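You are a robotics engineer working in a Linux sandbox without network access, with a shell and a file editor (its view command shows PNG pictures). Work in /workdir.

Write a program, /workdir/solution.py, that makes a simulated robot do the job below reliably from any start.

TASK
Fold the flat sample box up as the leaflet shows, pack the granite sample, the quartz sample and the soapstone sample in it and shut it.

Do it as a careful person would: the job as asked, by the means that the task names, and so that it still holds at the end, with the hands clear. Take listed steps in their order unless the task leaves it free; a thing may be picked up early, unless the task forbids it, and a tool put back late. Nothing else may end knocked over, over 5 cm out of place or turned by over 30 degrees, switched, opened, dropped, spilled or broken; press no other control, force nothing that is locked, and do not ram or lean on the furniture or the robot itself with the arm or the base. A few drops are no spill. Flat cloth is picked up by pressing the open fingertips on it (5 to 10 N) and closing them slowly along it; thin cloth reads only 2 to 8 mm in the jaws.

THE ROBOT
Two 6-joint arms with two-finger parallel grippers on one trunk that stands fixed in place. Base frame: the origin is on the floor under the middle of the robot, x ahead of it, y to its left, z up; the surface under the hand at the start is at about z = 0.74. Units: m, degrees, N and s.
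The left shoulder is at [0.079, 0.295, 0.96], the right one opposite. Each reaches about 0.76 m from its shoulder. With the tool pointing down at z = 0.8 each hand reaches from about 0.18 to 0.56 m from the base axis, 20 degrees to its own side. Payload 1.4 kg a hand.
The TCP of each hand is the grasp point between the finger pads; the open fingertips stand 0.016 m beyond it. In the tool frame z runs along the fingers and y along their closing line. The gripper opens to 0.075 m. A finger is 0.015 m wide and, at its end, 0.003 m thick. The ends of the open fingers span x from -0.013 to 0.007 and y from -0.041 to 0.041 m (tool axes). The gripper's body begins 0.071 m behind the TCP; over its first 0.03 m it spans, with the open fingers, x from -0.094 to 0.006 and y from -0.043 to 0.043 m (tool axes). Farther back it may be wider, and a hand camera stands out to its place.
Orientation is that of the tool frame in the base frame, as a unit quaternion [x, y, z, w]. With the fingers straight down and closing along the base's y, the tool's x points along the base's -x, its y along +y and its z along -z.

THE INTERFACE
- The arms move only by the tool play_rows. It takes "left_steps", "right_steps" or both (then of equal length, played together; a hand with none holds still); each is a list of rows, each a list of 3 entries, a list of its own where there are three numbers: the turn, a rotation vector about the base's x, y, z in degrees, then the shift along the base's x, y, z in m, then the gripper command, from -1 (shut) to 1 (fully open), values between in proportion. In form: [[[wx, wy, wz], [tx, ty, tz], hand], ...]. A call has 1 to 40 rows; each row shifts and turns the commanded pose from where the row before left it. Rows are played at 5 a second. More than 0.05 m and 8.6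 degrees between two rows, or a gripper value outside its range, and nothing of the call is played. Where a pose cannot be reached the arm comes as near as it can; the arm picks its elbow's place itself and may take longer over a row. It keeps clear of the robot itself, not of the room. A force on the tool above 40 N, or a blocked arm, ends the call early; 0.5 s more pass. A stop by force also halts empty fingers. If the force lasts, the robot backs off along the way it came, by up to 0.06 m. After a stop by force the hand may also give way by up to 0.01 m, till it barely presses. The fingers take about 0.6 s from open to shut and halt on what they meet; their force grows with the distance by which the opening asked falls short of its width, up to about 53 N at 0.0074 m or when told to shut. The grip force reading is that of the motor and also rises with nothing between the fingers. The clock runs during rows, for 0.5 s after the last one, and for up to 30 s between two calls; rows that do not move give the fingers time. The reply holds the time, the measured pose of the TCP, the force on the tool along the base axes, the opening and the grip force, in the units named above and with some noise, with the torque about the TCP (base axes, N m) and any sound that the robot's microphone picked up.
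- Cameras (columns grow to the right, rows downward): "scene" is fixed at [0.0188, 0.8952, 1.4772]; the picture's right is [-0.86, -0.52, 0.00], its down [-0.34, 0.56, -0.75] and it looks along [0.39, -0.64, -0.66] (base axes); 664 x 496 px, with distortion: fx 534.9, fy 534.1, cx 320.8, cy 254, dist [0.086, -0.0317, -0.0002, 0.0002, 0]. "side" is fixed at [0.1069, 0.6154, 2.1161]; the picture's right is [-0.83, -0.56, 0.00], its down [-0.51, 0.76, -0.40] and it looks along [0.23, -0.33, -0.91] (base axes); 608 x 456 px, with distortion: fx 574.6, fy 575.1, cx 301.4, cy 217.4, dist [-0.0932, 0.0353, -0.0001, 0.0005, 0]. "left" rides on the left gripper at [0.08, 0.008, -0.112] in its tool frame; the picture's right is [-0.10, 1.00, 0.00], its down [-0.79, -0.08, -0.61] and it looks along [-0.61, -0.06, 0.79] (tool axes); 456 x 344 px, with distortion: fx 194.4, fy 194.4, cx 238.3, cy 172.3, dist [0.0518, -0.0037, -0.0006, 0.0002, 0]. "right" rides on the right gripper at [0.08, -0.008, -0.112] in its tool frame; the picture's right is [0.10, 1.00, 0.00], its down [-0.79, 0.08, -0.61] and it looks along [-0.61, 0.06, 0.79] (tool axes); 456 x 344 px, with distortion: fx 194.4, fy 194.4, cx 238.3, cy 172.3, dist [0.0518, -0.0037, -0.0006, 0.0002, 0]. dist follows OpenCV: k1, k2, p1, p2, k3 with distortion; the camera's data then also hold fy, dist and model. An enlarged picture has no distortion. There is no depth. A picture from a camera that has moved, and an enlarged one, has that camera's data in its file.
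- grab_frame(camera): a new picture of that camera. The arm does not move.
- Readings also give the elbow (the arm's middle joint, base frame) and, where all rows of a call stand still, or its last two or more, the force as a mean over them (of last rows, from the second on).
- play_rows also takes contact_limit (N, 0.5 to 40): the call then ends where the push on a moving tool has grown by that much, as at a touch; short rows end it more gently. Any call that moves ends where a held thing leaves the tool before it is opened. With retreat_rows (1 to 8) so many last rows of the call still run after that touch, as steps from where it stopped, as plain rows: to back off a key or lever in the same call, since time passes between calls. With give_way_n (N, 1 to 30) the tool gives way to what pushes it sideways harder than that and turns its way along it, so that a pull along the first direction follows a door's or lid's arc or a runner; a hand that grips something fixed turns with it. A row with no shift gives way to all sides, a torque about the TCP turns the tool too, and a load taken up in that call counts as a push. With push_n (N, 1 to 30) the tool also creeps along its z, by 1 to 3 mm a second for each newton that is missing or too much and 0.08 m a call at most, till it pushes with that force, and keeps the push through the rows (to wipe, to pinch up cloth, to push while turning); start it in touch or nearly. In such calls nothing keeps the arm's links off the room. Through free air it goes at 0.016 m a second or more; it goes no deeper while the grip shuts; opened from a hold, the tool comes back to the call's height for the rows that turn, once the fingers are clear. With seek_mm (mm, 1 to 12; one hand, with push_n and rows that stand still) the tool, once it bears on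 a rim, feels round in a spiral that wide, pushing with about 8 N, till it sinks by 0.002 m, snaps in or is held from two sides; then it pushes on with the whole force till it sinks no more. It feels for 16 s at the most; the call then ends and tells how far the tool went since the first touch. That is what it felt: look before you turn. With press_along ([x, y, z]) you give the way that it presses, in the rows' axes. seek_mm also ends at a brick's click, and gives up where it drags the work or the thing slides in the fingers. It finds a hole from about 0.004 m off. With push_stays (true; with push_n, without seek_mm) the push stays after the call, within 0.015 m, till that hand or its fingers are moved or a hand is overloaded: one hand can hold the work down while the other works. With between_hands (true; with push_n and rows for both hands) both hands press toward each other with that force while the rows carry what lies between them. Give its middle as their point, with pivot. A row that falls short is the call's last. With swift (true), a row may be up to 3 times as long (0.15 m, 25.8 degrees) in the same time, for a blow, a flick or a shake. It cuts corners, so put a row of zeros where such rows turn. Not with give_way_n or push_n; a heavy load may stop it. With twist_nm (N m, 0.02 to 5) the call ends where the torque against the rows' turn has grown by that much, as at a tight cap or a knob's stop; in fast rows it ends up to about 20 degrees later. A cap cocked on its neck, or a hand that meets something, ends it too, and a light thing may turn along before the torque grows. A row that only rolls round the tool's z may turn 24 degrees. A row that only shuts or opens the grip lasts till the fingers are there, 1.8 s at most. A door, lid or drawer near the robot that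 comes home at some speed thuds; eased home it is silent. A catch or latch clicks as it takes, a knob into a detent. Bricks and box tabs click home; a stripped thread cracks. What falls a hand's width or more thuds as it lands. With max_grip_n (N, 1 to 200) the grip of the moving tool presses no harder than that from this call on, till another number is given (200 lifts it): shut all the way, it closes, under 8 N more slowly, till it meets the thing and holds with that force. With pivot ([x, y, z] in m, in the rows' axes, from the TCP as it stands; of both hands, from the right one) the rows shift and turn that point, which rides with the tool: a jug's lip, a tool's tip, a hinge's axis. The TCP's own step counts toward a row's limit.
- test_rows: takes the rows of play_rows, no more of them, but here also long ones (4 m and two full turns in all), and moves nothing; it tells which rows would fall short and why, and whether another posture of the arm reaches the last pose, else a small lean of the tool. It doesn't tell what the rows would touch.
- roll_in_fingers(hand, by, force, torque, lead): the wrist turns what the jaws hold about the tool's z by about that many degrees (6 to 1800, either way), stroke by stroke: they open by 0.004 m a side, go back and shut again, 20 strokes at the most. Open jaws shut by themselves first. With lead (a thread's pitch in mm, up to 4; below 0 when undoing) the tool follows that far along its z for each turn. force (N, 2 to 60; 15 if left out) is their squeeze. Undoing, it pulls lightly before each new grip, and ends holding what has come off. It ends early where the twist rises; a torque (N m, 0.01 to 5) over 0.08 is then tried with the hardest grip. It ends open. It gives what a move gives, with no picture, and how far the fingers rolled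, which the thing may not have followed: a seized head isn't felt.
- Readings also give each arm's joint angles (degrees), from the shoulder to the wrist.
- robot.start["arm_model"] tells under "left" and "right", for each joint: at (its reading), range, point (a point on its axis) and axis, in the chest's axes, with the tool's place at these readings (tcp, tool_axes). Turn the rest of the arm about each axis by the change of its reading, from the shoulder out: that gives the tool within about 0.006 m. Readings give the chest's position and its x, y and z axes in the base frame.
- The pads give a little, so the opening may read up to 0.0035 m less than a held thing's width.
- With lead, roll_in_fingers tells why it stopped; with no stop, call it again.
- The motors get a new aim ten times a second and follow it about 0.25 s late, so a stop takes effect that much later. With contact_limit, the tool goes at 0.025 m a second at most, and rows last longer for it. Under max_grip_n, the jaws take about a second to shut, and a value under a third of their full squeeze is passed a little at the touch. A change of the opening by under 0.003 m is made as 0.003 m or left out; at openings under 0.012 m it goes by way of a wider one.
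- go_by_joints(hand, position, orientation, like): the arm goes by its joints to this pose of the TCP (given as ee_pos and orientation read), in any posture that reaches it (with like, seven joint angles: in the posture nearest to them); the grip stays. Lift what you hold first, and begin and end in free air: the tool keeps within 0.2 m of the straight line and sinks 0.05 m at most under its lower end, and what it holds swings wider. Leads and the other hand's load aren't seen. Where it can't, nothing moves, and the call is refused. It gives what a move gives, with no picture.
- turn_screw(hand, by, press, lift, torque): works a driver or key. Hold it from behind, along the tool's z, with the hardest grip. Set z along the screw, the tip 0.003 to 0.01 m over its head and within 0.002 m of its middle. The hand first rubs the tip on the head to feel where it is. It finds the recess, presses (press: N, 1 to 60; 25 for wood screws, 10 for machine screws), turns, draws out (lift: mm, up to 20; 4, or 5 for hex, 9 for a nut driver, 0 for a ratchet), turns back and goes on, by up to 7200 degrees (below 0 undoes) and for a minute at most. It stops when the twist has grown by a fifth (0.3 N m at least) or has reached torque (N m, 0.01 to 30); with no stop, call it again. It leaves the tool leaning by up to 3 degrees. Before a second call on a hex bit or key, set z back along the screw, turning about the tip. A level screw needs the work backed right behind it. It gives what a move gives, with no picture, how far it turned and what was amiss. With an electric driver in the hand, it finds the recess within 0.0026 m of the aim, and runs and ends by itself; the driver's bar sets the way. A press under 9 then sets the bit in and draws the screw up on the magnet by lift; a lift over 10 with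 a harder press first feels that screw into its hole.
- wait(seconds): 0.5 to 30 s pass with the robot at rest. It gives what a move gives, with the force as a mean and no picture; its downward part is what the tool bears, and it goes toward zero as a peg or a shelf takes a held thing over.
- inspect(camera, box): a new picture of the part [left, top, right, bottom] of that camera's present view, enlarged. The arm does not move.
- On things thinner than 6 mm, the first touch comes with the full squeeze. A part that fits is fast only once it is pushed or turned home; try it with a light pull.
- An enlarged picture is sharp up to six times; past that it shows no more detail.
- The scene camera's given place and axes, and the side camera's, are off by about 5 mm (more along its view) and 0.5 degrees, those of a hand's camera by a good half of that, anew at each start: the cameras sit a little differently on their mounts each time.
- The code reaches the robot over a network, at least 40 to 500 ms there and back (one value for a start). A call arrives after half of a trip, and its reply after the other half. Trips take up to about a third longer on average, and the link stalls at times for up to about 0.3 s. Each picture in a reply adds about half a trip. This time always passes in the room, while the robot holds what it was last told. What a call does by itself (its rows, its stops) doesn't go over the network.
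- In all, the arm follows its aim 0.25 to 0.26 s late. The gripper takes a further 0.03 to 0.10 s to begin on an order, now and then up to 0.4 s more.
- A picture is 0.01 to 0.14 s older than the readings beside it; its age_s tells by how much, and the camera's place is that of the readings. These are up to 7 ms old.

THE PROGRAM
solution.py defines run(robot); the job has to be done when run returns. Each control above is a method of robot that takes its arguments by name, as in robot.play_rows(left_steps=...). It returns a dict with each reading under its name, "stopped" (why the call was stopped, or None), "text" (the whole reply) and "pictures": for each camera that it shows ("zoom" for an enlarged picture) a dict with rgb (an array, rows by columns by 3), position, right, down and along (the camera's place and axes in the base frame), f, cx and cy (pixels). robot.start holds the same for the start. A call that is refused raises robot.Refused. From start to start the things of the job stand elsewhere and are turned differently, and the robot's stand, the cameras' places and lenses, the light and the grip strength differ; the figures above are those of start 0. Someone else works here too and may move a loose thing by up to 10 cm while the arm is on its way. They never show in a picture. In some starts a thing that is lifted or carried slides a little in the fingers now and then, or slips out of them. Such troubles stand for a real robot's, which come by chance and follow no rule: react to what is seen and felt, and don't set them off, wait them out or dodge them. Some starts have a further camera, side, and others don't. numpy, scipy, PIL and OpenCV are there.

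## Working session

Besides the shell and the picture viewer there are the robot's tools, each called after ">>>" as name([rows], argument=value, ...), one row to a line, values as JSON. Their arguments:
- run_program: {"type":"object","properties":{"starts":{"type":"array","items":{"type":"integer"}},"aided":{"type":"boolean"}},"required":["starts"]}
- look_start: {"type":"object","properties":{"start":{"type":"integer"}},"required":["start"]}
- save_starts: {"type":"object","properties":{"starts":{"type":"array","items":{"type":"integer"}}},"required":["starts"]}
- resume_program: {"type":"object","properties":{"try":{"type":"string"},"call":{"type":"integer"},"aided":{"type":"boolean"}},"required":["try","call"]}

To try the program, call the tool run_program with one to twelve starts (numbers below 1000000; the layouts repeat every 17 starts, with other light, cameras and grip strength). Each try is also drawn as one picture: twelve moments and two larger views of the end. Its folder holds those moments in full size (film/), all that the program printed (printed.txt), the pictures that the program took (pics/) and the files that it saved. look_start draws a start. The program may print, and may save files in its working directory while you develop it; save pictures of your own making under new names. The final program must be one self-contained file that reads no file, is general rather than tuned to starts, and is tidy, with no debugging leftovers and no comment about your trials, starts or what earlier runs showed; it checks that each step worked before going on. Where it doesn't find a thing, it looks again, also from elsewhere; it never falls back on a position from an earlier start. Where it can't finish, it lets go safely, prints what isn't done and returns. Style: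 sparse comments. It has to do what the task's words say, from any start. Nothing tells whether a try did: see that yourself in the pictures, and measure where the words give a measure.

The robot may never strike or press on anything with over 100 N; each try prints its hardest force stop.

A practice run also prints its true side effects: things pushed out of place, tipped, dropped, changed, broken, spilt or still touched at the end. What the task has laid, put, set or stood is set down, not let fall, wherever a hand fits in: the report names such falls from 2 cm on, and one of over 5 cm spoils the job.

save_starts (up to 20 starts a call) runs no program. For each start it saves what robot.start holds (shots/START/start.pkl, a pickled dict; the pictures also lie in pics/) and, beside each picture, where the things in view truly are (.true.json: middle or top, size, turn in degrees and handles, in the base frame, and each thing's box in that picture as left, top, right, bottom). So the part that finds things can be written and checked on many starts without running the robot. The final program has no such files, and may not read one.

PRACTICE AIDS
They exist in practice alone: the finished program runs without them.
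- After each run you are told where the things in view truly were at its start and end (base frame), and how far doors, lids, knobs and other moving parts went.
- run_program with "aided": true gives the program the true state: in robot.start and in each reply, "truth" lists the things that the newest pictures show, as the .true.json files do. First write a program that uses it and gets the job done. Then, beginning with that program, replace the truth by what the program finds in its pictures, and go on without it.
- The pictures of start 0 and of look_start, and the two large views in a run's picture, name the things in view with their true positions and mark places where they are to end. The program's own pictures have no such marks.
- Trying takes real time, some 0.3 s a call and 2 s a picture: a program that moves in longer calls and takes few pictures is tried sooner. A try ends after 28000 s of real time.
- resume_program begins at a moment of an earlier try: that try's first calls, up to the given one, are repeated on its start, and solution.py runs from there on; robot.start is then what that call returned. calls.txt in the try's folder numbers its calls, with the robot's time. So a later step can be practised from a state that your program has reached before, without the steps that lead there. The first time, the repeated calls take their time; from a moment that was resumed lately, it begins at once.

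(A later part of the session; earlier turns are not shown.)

```bash
cd /workdir; cat src/j_fold.py
```

```text
# ---------------------------------------------------------------- folding

FRONTS = [{'front': f, 'top': c / 2, 'inner': c / 2} for f in range(0, 91, 10) for c in (0, 15, 40, 65, 90, 115, 145, 180)]
LOCKED = {'front': 90, 'top': 88, 'inner': 92, 'left': 90, 'right': 90, 'left front ear': 90, 'right front ear': 90}
SHUT = {'back': 88, 'lid': 93, 'flap': 85, 'left wing': 90, 'right wing': 90}
AJAR = {'back': 53, 'lid': 48, 'flap': 52}
LIDS = [{'back': back, 'lid': lid} for back in range(48, 89, 10) for lid in range(3, 94, 10)]


def need(worth, what):
    if worth < -.3:
        raise Trouble('there is no room to ' + what)


class Folder(Worker):
    """The single folds. The left hand folds; the right one pins the card and sweeps the lid over."""

    def plan_crease(self, box, name):
        options = []
        for hand, stance in itertools.product(SIDE, itertools.product((0, .025, -.025), (0, 8, -8, 16, -16), (1, -1))):
            ways = [Lever(box, name, stance, rest).bent(angle) for rest, angle in ((0, 0), (14, 72), (60, 160))]
            options.append((abs(stance[0]) * 3 + abs(stance[1]) / 50, hand, ways, stance))
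        return self.choose(options, [box.folded({name: angle}) for angle in (0, 72, 150)])

    def crease(self, name, least, aim):
        """Overbend a panel in stages until it stays at the angle aimed at."""
        if self.box.angle[name] >= least:
            return
        worth, hand, stance, _ = self.plan_crease(self.box, name)
        log('crease', name, hand, stance, '%.2f' % worth)  #dbg
        need(worth, 'fold the ' + name)
        self.park(OTHER[hand])
        self.travel(hand, Lever(self.box, name, stance, 0).way(0, OPEN, up=.07))
        self.look(hand, loose=2)
        self.shapes = bends(name)
        full = np.interp(aim, *SPRING[::-1])
        for _ in range(9):
            rest = max(self.box.angle[name], 0)
            if rest >= least:
                return self.withdraw(hand)
            goal = 36 if rest < 9 else min(full, Lever(self.box, name, stance, rest).reach())
            reached = self.bend(hand, name, stance, rest, goal)
            for ear in EARS:
                if ear.startswith(name) and reached > 135:
                    self.world.expect(ear, min(self.box.angle[ear], (138 - reached) * .9), 6)
            self.check((hand, 'scene'), {name: max(rest, np.interp(reached, *SPRING))}, 3 if reached > 110 else 5)
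            lack = aim - self.box.angle[name]
            if goal >= full and reached > full - 10 and lack < 25:
                least -= 2 * (full >= 170 and rest > 75)
                full = min(full + lack, 170)
        raise Trouble('the %s does not stay folded' % name)

    def straddle(self, name, lever, seat):
        """Set the fingers down on either side of the crease; anew and more lightly if the arm balks at the push."""
        for firmness in 1, .75, .6:
            lever.firmness = firmness
            self.settle(name, lever.way(lever.tilt, OPEN, up=.004), .0015)
            touch = [lever.way(lever.tilt, OPEN, press=press, seat=seat * share) for press, share in ((3, .4), (9, .6))]
            self.work(name, touch, pace=.01)
            log('   touch', fmt((self.here(name).p - touch[0].p) @ self.box.R * 1000))  #dbg
            lever.pin[2] += np.clip((self.here(name).p - touch[0].p)[2] - .002, 0, .005)
            if self.follow({name: [lever.way(lever.tilt, OPEN, press=20, seat=seat)]}, pace=.01) and norm(self.hands[name].force) < 36:
                return
        raise Trouble('the %s hand met too much resistance' % name)

    def bend(self, name, panel, stance, rest, goal):
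        hand, lever = self.hands[name], Lever(self.box, panel, stance, rest)
        self.glide(name, lever.way(lever.tilt, OPEN, up=.015))
        self.look(name)
        lever = Lever(self.box, panel, stance, rest)
        self.straddle(name, lever, 7 * (rest < 9))
        angle = rest
        if rest < 9:
            pry_log(self, name, panel, lever, angle)  #dbg
            # A flat panel is lifted by its edge, through the friction of a light squeeze.
            self.jaws(name, 0, max_grip_n=14)
            slack = max(hand.gap - lever.shape(rest)[1], -.005)
            pry_log(self, name, panel, lever, angle)  #dbg
            while angle < goal - 4 and hand.gap > lever.shape(angle)[1] + slack - .007:
                if not self.follow({name: [lever.bent(a, True) for a in angle + np.arange(1.5, 10, 1.5)]}, pace=.01):
                    break
                angle += 9
                pry_log(self, name, panel, lever, angle)  #dbg
        else:
            angles = np.linspace(rest, goal, int((goal - rest) / 3) + 2)
            for part in [angles] if goal < 110 else [angles[:-7], angles[-7:], [goal] * 8]:
                if not self.follow({name: [lever.bent(a) for a in part]}, pace=.01, max_grip_n=14):
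                    break
                angle = part[-1] if goal < 110 else lever.reached(self.here(name), hand.gap)
        state(self, name, '  bend %s %.0f->%.0f' % (panel, rest, angle), panel)  #dbg
        tilt = lever.shape(angle)[0]
        gaps = np.linspace(hand.gap, OPEN, int((OPEN - hand.gap) / .012) + 2)[1:]
        self.work(name, [lever.way(tilt, gap, press=14) for gap in gaps]
                  + [lever.way(tilt, OPEN, press=3), lever.way(tilt, OPEN, up=.015)], max_grip_n=200)
        hand.trim *= 0
        return angle

    def plan_ears(self, box, names):
        """Worth, the lean for each ear, and the right hand's pose on the lid."""
        best = -9, None, None
        for away in (0, 12, 24):
            worth, leans, ways = 1 - away / 100, {}, []
            for name in names:
                angles = min(box.angle[name], 0) - 27, 8, 50, 105, 155
                choices = (away,) if 'back' in name else (0, 12, -12, -24)
                options = [(abs(lean) / 150, 'left', ear_ways(box, name, lean, angles), lean) for lean in choices]
                value, _, leans[name], path = self.choose(options, [box.folded({name: a}) for a in angles])
                worth, ways = min(worth, value), ways + path
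            if worth > best[0]:
                value, hold = self.plan_hold('right', box, grid((-.04, 0, .04), (.22, .245, .27)), (0, 12, 24, 36), .07, 20,
                                             self.swept('left', ways))
                best = max(best, (min(worth, value), leans, hold), key=lambda plan: plan[0])
        return best

    def loose_ears(self):
        return [name for name in EARS if self.box.angle[name] < 78]

    def fold_ears(self):
        names = self.loose_ears()
        if not names:
            return
        worth, leans, hold = self.plan_ears(self.box, names)
        log('ears', leans, '%.2f' % worth)  #dbg
        need(worth, 'fold the ears')
        self.park('left')
        self.pin('right', hold)
        for name in names:
            self.fold_ear(name, leans[name])
        self.travel('left', self.lookout('left', -12))
        views = [self.picture('left')]
        self.park('left')
        self.unpin()
        self.world.disturb()
        self.review(views + self.pictures(self.fixed, self.box.folded(dict.fromkeys(EARS, 0)).rim()), [*SIDE, *EARS])
        if self.loose_ears():
            raise Trouble('an ear does not stay folded')

    def fold_ear(self, name, lean):
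        self.travel('left', ear_ways(self.box, name, lean, [self.box.angle[name] - 27])[0].moved(Z * .055))
        self.shapes = bends(name)
        self.look('left', shapes=self.shapes)
        for goal, tilt in ((154, 8), (162, 12), (168, 12)):
            box = self.box
            first = box.angle[name] - 27
            self.glide('left', ear_ways(box, name, lean, [first])[0].moved(Z * .055))
            self.settle('left', ear_ways(box, name, lean, [first])[0], .002)
            self.stroke('left', ear_ways(box, name, lean, np.linspace(first + 10, goal, 18), tilt), 6, most=6, gain=.6, pace=.012)
            state(self, 'left', '  ear %s' % goal, name, 'left', 'right')  #dbg
            self.call('wait', seconds=2)
            self.work('left', ear_ways(box, name, lean, np.linspace(145, 60, 7), 0))
            state(self, 'left', '  released', name, 'left', 'right')  #dbg
            self.withdraw('left', Z * .055)
            self.check(('left', 'scene'), {name: 86})
            if self.box.angle[name] >= 78:
                return
        raise Trouble('the %s does not stay folded' % name)

    def plan_front(self, box):
        """Worth, the left hand's stance, and the right hand's pose on the floor."""
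        keys, options = ROLL[[0, 4, 7, 11]], []
        boxes = [box.folded(dict(zip(('front', 'top', 'inner'), angles))) for angles in [(0, 0, 0), *keys[:, :3]]]
        for stance in itertools.product((0, 10, -10, 15), (1, -1)):
            ways = [front_way(box, stance, *LIFT[0])] + [roll_way(box, stance, *key) for key in keys]
            ways[1] = ways[1].moved(Z * .025 - box.v * .015)
            options.append((abs(stance[0]) / 100, 'left', ways, stance))
        worth, _, stance, ways = self.choose(options, boxes)
        options = [(abs(prop[2] - 38) / 150 + (prop[1] - .025) * 7, 'right', [prop_way(box, prop)], prop)
                   for prop in itertools.product(SIDE, (.025, .035, .045, .055), (32, 38, 44, 50), (1,))]
        value, _, prop, _ = self.choose(options, [box], self.swept('left', ways))
        return min(worth, value), stance, prop

    def front_shape(self):
        angle = self.box.angle
        return angle['front'], angle['top'] + angle['inner']

    def front_locked(self):
        front, curl = self.front_shape()
        return front > 83 and curl > 168

    def fold_front(self):
        """Raise the front wall, roll the inner wall over the ears and press its tabs into the slots."""
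        if not self.front_locked():
            worth, stance, prop = self.plan_front(self.box)
            log('front', stance, prop, '%.2f' % worth)  #dbg
            need(worth, 'fold the front wall')
            self.park('left')
            self.prop_wall(prop)
            self.travel('left', front_way(self.box, stance, -190, 60, 12, 55))
            self.look('left')
            self.shapes = FRONTS
            for _ in range(3):
                if self.front_shape()[0] < 15:
                    self.lift_front(stance)
            if self.front_shape()[0] < 15:
                raise Trouble('the front wall does not come up')
            self.roll_front(stance)
            self.expect(LOCKED, 5)
            self.lock_front(stance)
            self.hold = 'right', prop_way(self.box, prop, PROP + OPEN, 4)
            self.follow({'right': [prop_way(self.box, prop, PROPPED, 8), self.hold[1]]})
            self.unpin()
        self.seat_front()

    def prop_wall(self, stance):
        """Pin the floor and hold a side wall upright, as a stop for the front wall."""
        wide = PROP + OPEN
        self.travel('right', prop_way(self.box, stance, wide).moved(Z * .055))
        self.look('right')
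        box = self.box
        way = prop_way(box, stance, wide)
        self.settle('right', way.moved(Z * .008), .0015)
        self.follow({'right': [way.moved(0 * Z), way, way]}, pace=.01)
        self.follow({'right': [prop_way(box, stance, u) for u in (.108, .102, .098, PROPPED, PROPPED)]}, pace=.01)
        self.hold = 'right', prop_way(box, stance)
        self.world.expect(stance[0], 91, 2)
        state(self, 'right', '  propped', 'left', 'right')  #dbg

    def lift_front(self, stance):
        for keys in PRY, LIFT:
            tilt = keys[0][2]
            self.glide('left', front_way(self.box, stance, -188, 25, tilt, 55))
            self.look('left')
            box = self.box
            self.settle('left', front_way(box, stance, -181, 4, tilt, 55), .001)
            self.stroke('left', [front_way(box, stance, *key) for key in keys[:1] * 3 + keyed(keys, (3, 3, 2, 2, 2, 3, 3))],
                        every=3, gain=0, pace=.008)
            state(self, 'left', '  lifted', 'front', 'top', 'inner')  #dbg
            v, z, tilt = keys[-1][:3]
            self.work('left', [front_way(box, stance, *key, tilt, 55) for key in ((v - 19, z - 4), (v - 34, z + 4), (-200, z + 9))])
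            self.hands['left'].trim *= 0
            self.expect({'front': 4, 'top': 0, 'inner': 0}, 3)
        self.check(('left', 'scene'), {'front': 27, 'top': 1, 'inner': 1})

    def roll_front(self, stance):
        box, (front, curl) = self.box, self.front_shape()
        if curl > 65:
            angles = np.linspace(front, 85, 8)
            self.glide('left', shove_way(box, stance, front - 20, OPEN, 0).moved(Z * .05))
            self.settle('left', shove_way(box, stance, front - 12, OPEN, 0), .0015)
            self.stroke('left', [shove_way(box, stance, a, OPEN, (a - front) / 8) for a in angles]
                        + [shove_way(box, stance, 85, gap, 4.5) for gap in (.06, .045)], pace=.008)
            ways, rising = [roll_way(box, stance, *key) for key in roll_keys(85, max(curl, 95))], 0
        else:
            keys = roll_keys(front, max(curl, 2))
            ways, rising = [roll_way(box, stance, *key) for key in keys], sum(key[:3].sum() < 100 for key in keys)
            toward = rot(-box.u, max(front + curl, 90)) @ Z
            self.glide('left', ways[0].moved(-toward * .018 + Z * .025))
            self.settle('left', ways[0].moved(-toward * .012), .001)
            self.settle('left', ways[0].moved(-toward * .003), .001)
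            self.stroke('left', ways[1:rising], pace=.008)
        self.stroke('left', ways[rising:], most=5, gain=.6, pace=.008, lag=.0065)

    def lock_front(self, stance):
        """Squeeze the double wall shut by small strokes, then draw the inner wall down with the pads."""
        box, hand, clicks = self.box, self.hands['left'], self.clicks

        def way(tilt, z, gap, ask=0., press=0.):
            return front_way(box, stance, -83.5, z, tilt, gap * 1000, up=-press, ask=ask * 1000)

        self.jaws('left', 0)
        for _ in range(6):
            state(self, 'left', '  squeezed', 'front', 'top', 'inner')  #dbg
            if not .0096 < hand.gap < .022:
                break
            self.work('left', [way(8, 15, hand.gap, press=4)] * 2)
            self.work('left', [way(5, 15, hand.gap + .003, hand.gap + .005)] * 2)
            self.settle('left', way(1, 8, hand.gap - .003, hand.asked), .001)
            self.work('left', [way(1, 8, .011)] * 2)
            self.jaws('left', 0, rows=5)
        if not .007 < hand.gap < .0105:
            raise Trouble('the inner wall does not come down')
        for again in range(4):
            if again:
                self.work('left', [way(0, 8, .009)] * 2)
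                self.jaws('left', .014, rows=4)
                self.settle('left', way(0, 17, .012, .014), .0015)
            self.jaws('left', 0, rows=10, max_grip_n=12)
            self.press('left', [way(0, 8, .009, press=press) for press in (10, 15, 20, 24, 28, 28, 28)])
            state(self, 'left', '  drawn', 'front', 'top', 'inner')  #dbg
            if self.clicks >= clicks + 2:
                break
        self.work('left', [way(0, 8, .009)] * 2)
        self.jaws('left', .022, rows=4, max_grip_n=200)
        self.withdraw('left', Z * .075)
        self.check(('left', 'scene'), LOCKED, 3)

    def seat_front(self):
        self.travel('left', horn_way(self.box, -5, up=.03))
        self.look('left')
        if self.front_locked():
            self.land('left', lambda box: horn_way(box, -5, 12))
            box = self.box
            self.follow({'left': [horn_way(box, -5, press) for press in (20, 27, 33, 33, 33, 33)]}, pace=.01)
            state(self, 'left', '  seated', 'front', 'top', 'inner')  #dbg
            self.follow({'left': [horn_way(box, -5, 10), horn_way(box, -5)]})
            self.withdraw('left')
            self.check(('left', 'scene'), LOCKED, 3)
        if not self.front_locked():
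            raise Trouble('the front wall does not stay locked')

    def plan_swing(self, box):
        angles = 0, 50, 98
        options = [(abs(stance[0]) * 3 + abs(stance[1]) / 100, 'left', [swing_way(box, stance, a, .003) for a in angles], stance)
                   for stance in itertools.product((0, .03, -.03), (0, 15, -15, 30, -30), (1, -1))]
        return self.choose(options, [box.folded({'back': a}) for a in angles])

    def raise_lid(self):
        """Take the lid by its flap and bend the back wall up, so that the lid stays raised."""
        if self.box.angle['back'] > 35:
            return
        worth, _, stance, _ = self.plan_swing(self.box)
        log('swing', stance, '%.2f' % worth)  #dbg
        need(worth, 'raise the lid')
        self.park('right')
        way = swing_way(self.box, stance, self.box.angle['back'], .035)
        self.travel('left', way.moved(-way.R[:, 2] * .045))
        self.look('left')
        box, first = self.box, max(self.box.angle['back'], 0)
        self.shapes = bends('back')
        self.settle('left', swing_way(box, stance, first, .035), .002)
        self.jaws('left', 0, max_grip_n=30)
        if self.hands['left'].gap < .001:
            raise Trouble('the flap is not in the fingers')
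        self.stroke('left', [swing_way(box, stance, a, 0, 1) for a in np.linspace(first + 4, 100, 25)],
                    every=5, most=1.5, gain=.3, pace=.015)
        state(self, 'left', '  swung', 'back', 'lid', 'flap')  #dbg
        self.call('wait', seconds=2)
        self.work('left', [swing_way(box, stance, a, 0, .3) for a in np.linspace(95, 52, 10)])
        self.jaws('left', .04, max_grip_n=200)
        self.withdraw('left', -self.here('left').R[:, 2] * .045)
        self.world.expect('back', 48, 5)
        self.travel('left', horn_way(box, 42, up=.04))
        self.check(('left', 'scene', 'side'), {'back': 48, 'lid': 3, 'flap': box.angle['flap']})
        if self.box.angle['back'] <= 35:
            raise Trouble('the lid does not stay raised')

    def plan_sweep(self, box):
        options = [(abs(stance[0] - .02) * 3 + abs(stance[1]) / 100, 'right', [sweep_way(box, stance, *key) for key in SWEEP[::3]], stance)
                   for stance in itertools.product((0, .02, .04), (0, -15, -25), (1, -1))]
        return self.choose(options, [box.folded({'back': back, 'lid': lid}) for back, lid in ((48, 0), (90, 0), (90, 70))])

    def shut_lid(self):
        """The right hand sweeps the lid over; the flap slides down the left hand's fingers into the box."""
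        worth, _, stance, _ = self.plan_sweep(self.box)
        log('sweep', stance, '%.2f' % worth)  #dbg
        need(worth, 'shut the lid')
        self.travel('left', horn_way(self.box, 42, up=.025))
        self.look('left', loose=2)
        self.land('left', lambda box: horn_way(box, 42, 18))
        self.hold = 'left', horn_way(self.box, 42, 18)
        state(self, 'left', '  horn set')  #dbg
        first = sweep_way(self.box, stance, *SWEEP[0])
        self.travel('right', first.moved(self.box.v * .07))
        self.glide('right', first)
        self.look('right', loose=.3)
        self.shapes = LIDS
        self.stroke('right', [sweep_way(self.box, stance, *key) for key in keyed(SWEEP, [3])], gain=.4, pace=.012)
        state(self, 'right', '  over', 'back', 'lid', 'flap', 'left wing', 'right wing')  #dbg
        self.hold = None
        self.expect(AJAR, 6)
        self.tuck(stance)
        self.park('right')
        self.withdraw('left')
        self.inspect_lid()

    def tuck(self, stance):
        box = self.box

        def both(lean, inward, z, press):
            self.follow({'left': [horn_way(box, lean, 24, inward)] * 2, 'right': [sweep_way(box, stance, -15, z, -2, -press)] * 2},
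                        pace=.01, turn=4)
            state(self, 'left', '  horn %d' % lean, 'back', 'lid', 'flap')  #dbg
            state(self, 'right', '       ')  #dbg
            return self.here('right').tip[2] - TABLE

        def lid(z, press):
            self.follow({'right': [sweep_way(box, stance, -15, z, -2, -press, 58)] * 2}, pace=.01)

        for key in ((32, 2, 78, 3), (22, 3.5, 76, 4), (12, 4.5, 74, 5), (4, 4.5, 72, 6)):
            high = both(*key)
        for press in (8, 10, 12, 14, 16):
            if both(4, 4.5, 64, press) < high - .012:
                break
        for key in ((12, 3, 60, 11), (22, 2, 58, 11), (28, 1, 56, 5)):
            low = both(*key)
        if low > .066:
            lid(75, 0)
            self.withdraw('right', Z * .05 + box.v * .1)
            raise Trouble('the flap does not go in')
        self.follow({'left': [horn_way(box, *key) for key in ((30, 12), (33, 5), (35, 0))]})
        self.withdraw('left', Z * .02 - box.v * .04)
        state(self, 'right', '  horn off', 'back', 'lid', 'flap')  #dbg
        for z, press in ((50, 6), (46.5, 10), (46.5, 15)):
            lid(z, press)
        self.call('wait', seconds=2)
        lid(46.5, 0)
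        self.withdraw('right')

    def inspect_lid(self):
        """The lid is shut if card covers the whole top and lies level."""
        self.expect(SHUT, 3)
        self.shapes = ()
        self.travel('left', self.lookout('left', -8))
        views = self.look('left', 'scene', 'side', loose=2)
        P = np.array([self.box.at(u, v, .047) for u, v in grid(np.linspace(-.075, .075, 12), np.linspace(-.055, .06, 8))])
        covers = [(view.read(view.cardness(), P) > 0).sum() / view.sees(P).sum() for view in views if view.sees(P).mean() > .5]
        log('  covers', fmt(covers, 2), '%.0f %.0f' % (self.box.angle['back'], self.box.angle['lid']))  #dbg
        self.park('left')
        if max(covers, default=0) < .8 or self.box.angle['back'] + self.box.angle['lid'] < 174:
            self.expect(AJAR, 6)
            self.shapes = LIDS
            raise Trouble('the lid does not stay shut')
```

```bash
cd /workdir; cat src/k_job.py
```

```text
# ---------------------------------------------------------------- the job

LOOKOUTS = (('right', 5, NEAR), ('left', 30, NEAR), ('left', 25, FAR), ('left', -5, FAR), ('left', -30, FAR),
            ('left', -25, NEAR), ('left', -60, NEAR), ('right', 25, FAR), ('right', 50, NEAR))
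LID_FOLDS = {'left wing': (86, 95), 'right wing': (86, 95), 'flap': (46, 55)}     # least angle, angle aimed at
ANYWHERE = grid(np.arange(.2, .65, .025), np.arange(-.15, .5, .025), [TABLE]), np.arange(-180, 180, 8)
BENCH = .383, .318, -178
BERTHS = .055, -.055, 0
CARRY = TABLE + .043


class Job(Folder):

    def __init__(self, robot):
        super().__init__(robot)
        for name in SIDE:
            self.world.fit_mount(self.view(name, robot.start['pictures'][name]), self.hands[name].gap)
        self.room, self.stones, self.tours = None, {}, 0

    def tour(self):
        """Pictures of the whole table from both hands and the fixed cameras, a little differently each time."""
        views, offset = [], (0, 9, -9)[self.tours % 3]
        self.tours += 1
        for name, turn, pitch in (*LOOKOUTS, ('right', PARKING['right'] - offset, NEAR)):
            hand, start = self.hands[name], self.hands[name].posture
            way = np.radians([turn + offset, *pitch, 90, 0]) - start
            steps = [*np.linspace(0, 1, int(abs(way).max() / .08) + 2)[1:], 1, 1, 1, 1]
            if not self.play({name: [(hand.command(start + way * t), OPEN) for t in steps]}, pace=.045, turn=8):
                raise Trouble('the %s hand was stopped on its way' % name)
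            if len(views) < len(LOOKOUTS):
                views.append(self.picture(name))
        return views + self.pictures(self.fixed, grid((.2, .8), (-.4, .7), [TABLE]))

    def locate(self, views, *searches):
        """Find the box anew, where it was or else among the places and turns of each search in turn."""
        best = self.world.trial(views, self.shapes) if self.room else (0,)
        for centres, yaws in searches:
            if best[0] < .5:
                p, yaw = find_card(views, self.box, centres, yaws)
                poses = [(p, yaw)] + [(p + .135 * rot(Z, yaw) @ Y, yaw + 180)] * (len(yaws) > 30)
                trials = [self.world.trial(views, self.shapes, self.world.near(views, *pose)) for pose in poses]
                log('locate', '%.2f' % best[0], ['%.2f' % t[0] for t in trials])  #dbg
                best = max([best, *trials], key=lambda trial: trial[0])
        if not (self.world.accept(views, best, .42) and self.world.update(views)):
            raise Trouble('the box is not to be found')

    def survey(self):
        first = [] if self.tours else [self.view(name, picture) for name, picture in self.robot.start['pictures'].items()]
        views = first + self.tour()
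        for name in {view.name for view in views}:
            own = [view for view in views if view.name == name]
            colour = table_colour(own)
            if colour is None:
                views = [view for view in views if view.name != name]
            else:
                self.tables[name] = colour
                for view in own:
                    view.table = colour
        self.locate(views, ANYWHERE)
        self.room = Room(views, self.box)
        self.find_samples(views)

    def find_samples(self, views):
        places = grid(np.arange(.2, .72, .006), np.arange(-.42, .56, .006), [TABLE + .008])
        found = [s for s in find_stones(views, places[self.room.distance(places, True) > .01], range(0, 180, 10)) if s.score > .47]
        found = [refine_stone(views, stone, .008) or stone for stone in found[:4]]
        unlike = {(name, stone): stone.unlike(name, views) for name in TINTS for stone in found}
        picks = itertools.permutations(found + [None] * (len(TINTS) - len(found)), len(TINTS))
        best = min(picks, key=lambda pick: sum(unlike.get(pair, 0) for pair in zip(TINTS, pick)))
        self.stones = {name: stone for name, stone in zip(TINTS, best) if stone}
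        log_stones(self, found)  #dbg

    def recover(self):
        """After a setback: find the box again, and what now stands around it."""
        if self.room is None:
            return
        box, steps = self.box, np.arange(-.13, .131, .02)
        for name in NAMES[1:]:
            self.world.loosen(5 + PANEL[name], np.radians(3))
        for name in SIDE:
            self.park(name)
        views = self.tour()
        self.world.disturb()
        self.locate(views, (box.p + grid(steps, steps, [0]), box.yaw + np.arange(-48, 49, 8)), ANYWHERE)
        if self.front_shape()[0] < 45:
            self.review(views, [*SIDE, *EARS])
        self.room = Room(views, self.box)
        self.find_samples(views)

    # ------------------------------------------------------------ bringing the blank to where both hands can work

    def crowding(self, box, poses, margin=.03):
        """How closely things, or the table's near edge, press on the card at each pose (x, y, yaw)."""
        Q = (box.rim()[RIM_HINGE == 0][::2] - box.p) @ box.R
        c, s = cos(poses[:, 2:]), sin(poses[:, 2:])
        P = np.stack([poses[:, :1] + c * Q[:, 0] - s * Q[:, 1], poses[:, 1:2] + s * Q[:, 0] + c * Q[:, 1],
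                      TABLE + Q[:, 2] + 0 * c], -1)
        return (np.maximum(1 - self.room.distance(P) / margin, 0) ** 3 + np.clip(.15 - P[..., 0], 0, .05)).sum(1)

    def choose_bench(self, room_for, slack, elsewhere):
        """A pose with the lid toward the right hand that gives room for a fold; None if the present one will do."""
        box = self.box
        poses = np.vstack([np.r_[box.p[:2], box.yaw % 360 - 360],
                           grid(np.arange(.335, .42, .012), np.arange(.27, .39, .012), np.arange(-188, -166, 4))])
        costs = self.crowding(box, poses, .02) / 3 + (((poses - BENCH) / (.08, .1, 30)) ** 2).sum(1)
        costs += 2 * elsewhere * (abs(poses - poses[0]) < (.015, .025, 6)).all(1)
        if costs[0] < .6 and room_for(box) > .5:
            return None
        costs[0] -= slack
        best = -9, 0
        for i in np.argsort(costs)[:90]:
            if .65 - costs[i] > best[0]:
                best = max(best, (min(room_for(box.placed(poses[i], poses[i, 2])), .65) - costs[i], i))
        log('bench', fmt(poses[best[1]], 3), '%.2f cost %.2f' % (best[0] + costs[best[1]], costs[best[1]]), 'stay' * (not best[1]))  #dbg
        return poses[best[1]] if (abs(poses[best[1]] - poses[0]) > (.007, .007, 2.5)).any() else None

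    def route(self, box, goal):
        """Poses that slide the box to the goal, keeping it off the other things."""
        step = np.array([.02, .02, 5])
        low = np.array([-5, -20, -36])
        shape = np.array([16, 26, 72])
        cells = grid(*[range(n) for n in shape]).astype(int)
        poses = goal + (cells + low) * step
        toll = 1 + 3 * self.crowding(box, poses) + 300 * np.maximum(.31 - poses[:, 0], 0)
        links = []
        for move in grid(*[(-1, 0, 1)] * 3).astype(int)[14:]:
            ends = (cells + move) % (99, 99, shape[2])
            a = np.flatnonzero((ends < shape).all(1))
            b = np.ravel_multi_index(ends[a].T, shape)
            links.append((norm(move * (1, 1, .8)) * (toll[a] + toll[b]), a, b))
        cost, a, b = (np.concatenate(column) for column in zip(*links))
        before = csgraph.dijkstra(csr_matrix((cost, (a, b)), shape=(len(cells),) * 2), False,
                                  np.ravel_multi_index(-low, shape), True)[1]
        here = np.r_[box.p[:2], box.yaw]
        path, i = [here], norm(wrap(poses - here) / step).argmin()
        while before[i] >= 0:
            i = before[i]
            path.append(path[-1] + wrap(poses[i] - path[-1]))
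        path = np.array(path + [path[-1] + wrap(goal - path[-1])] * (len(path) == 1))
        path[1:-1] = (path[:-2] + path[1:-1] + path[2:]) / 3
        return path

    def plan_drag(self, boxes):
        """The grip on a standing side wall that takes the box farthest along its route."""
        best = 0, None, None, 0
        walls = [wall for wall in SIDE if boxes[0].angle[wall] > 65]
        for name, stance in itertools.product(SIDE, itertools.product(walls, (0, .035, -.035), (0, 18, -18), (1, -1))):
            other, count, least = self.parked(OTHER[name]), 0, 1
            for box in boxes:
                worth = self.rate(name, [wall_way(box, stance, .02)], [box], other, .25)
                if worth <= .25:
                    break
                count, least = count + 1, min(least, worth)
            value = count + 2 * least - abs(stance[1]) * 30 - abs(stance[2]) / 15 + 3 * (count == len(boxes))
            if count > 1 and value > best[0]:
                best = value, name, stance, count
        return best[1:]

    def place_box(self, room_for, elsewhere=False):
        for leg in range(10):
            box, bench = self.box, self.choose_bench(room_for, .15 + .1 * leg, elsewhere and not leg)
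            if bench is None:
                return
            boxes = [box.placed(pose, pose[2]) for pose in self.route(box, bench)]
            name, stance, count = self.plan_drag(boxes)
            log('drag', name, stance, count, len(boxes), fmt(wrap(np.r_[box.p[:2], box.yaw] - bench), 3))  #dbg
            if name is None:
                return
            self.drag(name, stance, boxes[:count])

    def drag(self, name, stance, boxes):
        self.park(OTHER[name])
        self.travel(name, wall_way(self.box, stance, .035).moved(Z * .05))
        self.look(name, loose=2)
        self.glide(name, wall_way(self.box, stance, .035))
        self.jaws(name, 0, max_grip_n=35)
        if not .0005 < self.hands[name].gap < .006:
            raise Trouble('the wall is not in the fingers')
        self.follow({name: [wall_way(box, stance, 0) for box in boxes[1:] + boxes[-1:]]}, pace=.015, turn=4)
        self.jaws(name, .035, max_grip_n=200)
        asked, here = wall_way(boxes[-1], stance, 0), self.here(name)
        turn = np.degrees(rlog(here.R @ asked.R.T)[2])
        self.world.put(here.p + rot(Z, turn) @ (boxes[-1].p - asked.p), boxes[-1].yaw + turn, .012, 5)
        self.withdraw(name)
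        self.look(name, 'scene', 'side')

    def raise_sides(self):
        for name in sorted(SIDE, key=lambda name: -self.plan_crease(self.box, name)[0]):
            if max(self.box.angle[wall] for wall in SIDE) > 65 and self.plan_crease(self.box, name)[0] < .7:
                self.place_box(lambda box: self.plan_crease(box, name)[0])
            self.crease(name, 76, 85)

    # ------------------------------------------------------------ the samples

    def berth_of(self, stone):
        """The berth in the box that a stone lies in, if any."""
        u, v, _ = (stone.p - self.box.p) @ self.box.R
        straight = abs(wrap(stone.yaw - self.box.yaw, 180)) < 12
        return next((berth for berth in BERTHS if straight and abs(u - berth) < .013 and abs(v) < .03), None)

    def plan_carry(self, name, stone, goals):
        """The best grip and path from a stone to one of the goals, each a list of places to pass."""
        box, options = self.box, []
        for stops in goals:
            places = [np.r_[s.p[:2], s.yaw] for s in [stone, *stops]]
            path = []
            for a, b in zip(places, places[1:]):
                path += list(np.linspace(a, b, int(max(norm(b[:2] - a[:2]) / .02, abs(b[2] - a[2]) / 7)) + 2)[1:])
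            path = [Stone(np.r_[x, y, CARRY], yaw) for x, y, yaw in path]
            for stance in itertools.product((1, -1), (0, 10, -10, 20, -20, 28, -28)):
                ways = [stone_way(stone, stance, .064, up) for up in (0, .06)]
                ways += [stone_way(s, stance, .045) for s in path[3::4] + stops[-1:]]
                options.append((abs(stance[1]) / 70 + len(path) / 200, name, ways, (stance, stops[-1], path)))
        return self.choose(options, [box])

    def plan_berthing(self, stone, berth):
        box, goals = self.box, []
        u, v, _ = (stone.p - box.p) @ box.R
        gates = [(0, .008)] if abs(u) < .1 and abs(v) < .08 else [(0, .17), (0, .008)]
        turn = wrap(box.yaw - stone.yaw, 180)
        for yaw in stone.yaw + turn + np.array([0, -180 * np.sign(turn)]):
            goals.append([Stone(box.at(*gate, THICK), yaw) for gate in gates + [(berth, .008)]])
        return self.plan_carry('left', stone, goals)

    def plan_relay(self, stone, berth):
        """A carry by the right hand on to the flat lid, where the left hand can take the stone."""
        box = self.box
        turns = wrap(box.yaw - stone.yaw + np.array([0, 30, -30, 60, -60]), 180)
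        spots = [Stone(box.at(0, v, THICK), stone.yaw + turn) for v in (.21, .24) for turn in turns]
        goals = [[spot] for spot in spots if self.plan_berthing(spot, berth)[0] > .3]
        return self.plan_carry('right', stone, goals)

    def sight_stone(self, name, sample, reach=.016):
        """Correct a sample's place by the hand's own camera."""
        stone = refine_stone([self.picture(name)], self.stones[sample], reach, 15)
        log_stone(self, sample, stone)  #dbg
        if stone is None or stone.score < .35:
            raise Trouble('the %s sample is not where it was' % sample)
        self.stones[sample] = stone
        return stone

    def carry(self, sample, name, stance, goal, path):
        hand = self.hands[name]

        def keep(ways, **options):
            self.work(name, ways, **options)
            if not .035 < hand.gap < .048:
                raise Trouble('the %s sample is not in the fingers' % sample)

        self.park(OTHER[name])
        self.travel(name, stone_way(self.stones[sample], stance, .066, .065))
        stone = self.sight_stone(name, sample)
        self.settle(name, stone_way(stone, stance, .066, .035), .0015)
        stone.p[2] = TABLE
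        self.glide(name, stone_way(stone, stance, .066), pace=.01)
        stone.p[2] += np.clip((self.here(name).p - stone_way(stone, stance, 0).p)[2] - .003, 0, 1)
        state(self, name, '  support %.1f' % ((stone.p[2] - TABLE) * 1000))  #dbg
        if stone.p[2] > TABLE + .02:
            raise Trouble('the fingers do not get down beside the %s sample' % sample)
        self.follow({name: [stone_way(stone, stance, .066)] * 2})
        self.jaws(name, 0)
        keep([stone_way(stone, stance, 0, up, -2.3 * min(1, up / .01)) for up in np.linspace(0, CARRY - stone.p[2], 5)[1:]])
        keep([stone_way(s, stance, 0, 0, -2.3) for s in path])
        keep([stone_way(goal, stance, 0, up, -2.3) for up in (.03, .022, .014, .008, .004, 0)], pace=.008)
        keep([stone_way(goal, stance, 0, 0, 4)] * 2)
        state(self, name, '  down')  #dbg
        self.jaws(name, .05, rows=2)
        self.follow({name: [stone_way(goal, stance, .05)]})
        self.withdraw(name, Z * .07)
        self.stones[sample] = goal
        self.sight_stone(name, sample)

    def in_reach(self, stone, least=.3):
        return any(self.plan_carry(name, stone, [[Stone(stone.p + Z * .03, stone.yaw)]])[0] > least for name in SIDE)

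    def plan_draw(self, stone):
        options = []
        for heading in stone.yaw + np.array([0, 180]):
            goals = (Stone(stone.p + rot(Z, heading) @ X * far, stone.yaw) for far in np.arange(.05, .15, .015))
            goal = next((goal for goal in goals if self.in_reach(goal, .65)), None)
            if goal and all(norm(other.p - goal.p) > .06 for other in self.stones.values() if other is not stone):
                for name, lean in itertools.product(SIDE, (20, 26, 32, 38, 44)):
                    ways = [draw_way(s, (heading, lean), .03, up) for s in (stone, goal) for up in (0, .03)]
                    options.append((lean / 150, name, ways, ((heading, lean), goal.p - stone.p)))
        return self.choose(options, [self.box])

    def draw_near(self, sample):
        """Hook the fingers behind a stone that no hand can grip, and slide it toward the robot."""
        worth, name, plan, _ = self.plan_draw(self.stones[sample])
        log('draw', sample, name, plan, '%.2f' % worth)  #dbg
        need(worth, 'reach the %s sample' % sample)
        stance, shift = plan
        self.park(OTHER[name])
        self.travel(name, draw_way(self.stones[sample], stance, 0, .06))
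        stone = self.sight_stone(name, sample)
        self.settle(name, draw_way(stone, stance, 0, .018), .002)
        self.work(name, [draw_way(stone, stance, 0, up) for up in (.01, .004, -.002)] + [draw_way(stone, stance, 0, -.006, 2)] * 2,
                  pace=.006)
        stone.p[2] += (self.here(name).p - draw_way(stone, stance, 0, 0).p)[2]
        state(self, name, '  on it %.1f' % ((stone.p[2] - TABLE) * 1000))  #dbg
        self.glide(name, draw_way(stone, stance, 0, .045))
        stone = self.sight_stone(name, sample)
        self.settle(name, draw_way(stone, stance, .03, .012), .002)
        self.work(name, [draw_way(stone, stance, .03, up, press) for up, press in ((0, 0), (-.012, 0), (-.012, 3))], pace=.006)
        state(self, name, '  hooked')  #dbg
        path = [Stone(stone.p + shift * t, stone.yaw) for t in np.linspace(0, 1, 16)]
        self.work(name, [draw_way(s, stance, .03, -.012, 3, 4) for s in path] + [draw_way(path[-1], stance, .033, -.012)], pace=.008)
        state(self, name, '  drawn')  #dbg
        self.glide(name, draw_way(path[-1], stance, .033, .03))
        self.glide(name, draw_way(path[-1], stance, 0, .06))
        self.stones[sample] = path[-1]
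        self.sight_stone(name, sample, .03)

    def pack(self):
        for sample in TINTS:
            if sample not in self.stones:
                raise Trouble('the %s sample is not to be found' % sample)
        loose = [sample for sample in TINTS if self.berth_of(self.stones[sample]) is None]
        for sample in sorted(loose, key=lambda sample: not self.in_reach(self.stones[sample])):
            if not self.in_reach(self.stones[sample]):
                self.draw_near(sample)
            taken = [self.berth_of(stone) for stone in self.stones.values()]
            berth = next(berth for berth in BERTHS if berth not in taken)
            worth, name, plan, _ = self.plan_berthing(self.stones[sample], berth)
            if worth < .3:
                value, name, relay, _ = self.plan_relay(self.stones[sample], berth)
                log('relay', sample, '%.2f %.2f' % (worth, value), relay and relay[0])  #dbg
                if value > worth:
                    need(value, 'take the %s sample' % sample)
                    self.carry(sample, 'right', *relay)
                    worth, name, plan, _ = self.plan_berthing(self.stones[sample], berth)
            log('berth', sample, '%.2f' % worth, plan and plan[0])  #dbg
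            need(worth, 'pack the %s sample' % sample)
            self.carry(sample, 'left', *plan)
            self.look('left', 'scene')
        if any(self.berth_of(stone) is None for stone in self.stones.values()):
            raise Trouble('a sample lies askew in the box')

    def crease_lid(self):
        for name, angles in LID_FOLDS.items():
            self.crease(name, *angles)

    def steps(self):
        """What is to be done, how, and how much room a pose of the box gives for it."""
        def shutting(box):
            horn = self.rate('left', [horn_way(box, 42, 18), horn_way(box, 4, 18)], [box.folded({'back': 48, 'lid': 0})])
            return min(self.plan_sweep(box)[0], horn)

        return [('find the blank', self.survey, None),
                ('raise the side walls', self.raise_sides, None),
                ('fold the ears in', self.fold_ears, lambda box: self.plan_ears(box, EARS)[0]),
                ('fold the front wall', self.fold_front, lambda box: self.plan_front(box)[0]),
                ('pack the samples', self.pack, lambda box: 1),
                ("fold the lid's wings and flap", self.crease_lid,
                 lambda box: min(self.plan_crease(box, name)[0] for name in LID_FOLDS)),
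                ('raise the lid', self.raise_lid, lambda box: min(self.plan_swing(box)[0], shutting(box))),
                ('shut the lid', self.shut_lid, lambda box: min(shutting(box) * 3, 1))]

    def undone(self, step):
        """Whether a setback has undone an earlier step that can still be done again."""
        if self.front_shape()[0] >= 45:
            return False
        if step == self.raise_sides:
            return min(self.box.angle[wall] for wall in SIDE) < 60
        return step == self.fold_ears and bool(self.loose_ears())

    def attempt(self, steps):
        """Do the last of these steps."""
        for again in range(6):
            try:
                if again:
                    self.recover()
                for _, step, room_for in steps:
                    if step == steps[-1][1] or self.undone(step):
                        if room_for:
                            self.place_box(room_for, again == 3)
                        step()
                return
            except (Trouble, self.robot.Refused) as trouble:
                log('TROUBLE', trouble)  #dbg
                on_trouble(self, trouble)  #dbg
                self.let_go()
                reason = trouble
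        raise Trouble(reason)


def run(robot):
    job = Job(robot)
    steps = job.steps()
    for i in range(len(steps)):
        try:
            job.attempt(steps[:i + 1])
        except Trouble as trouble:
            print('Not done: %s (%s).' % (', '.join(what for what, *_ in steps[i:]), trouble))
            return
    print('The samples are packed and the box is shut.')
```

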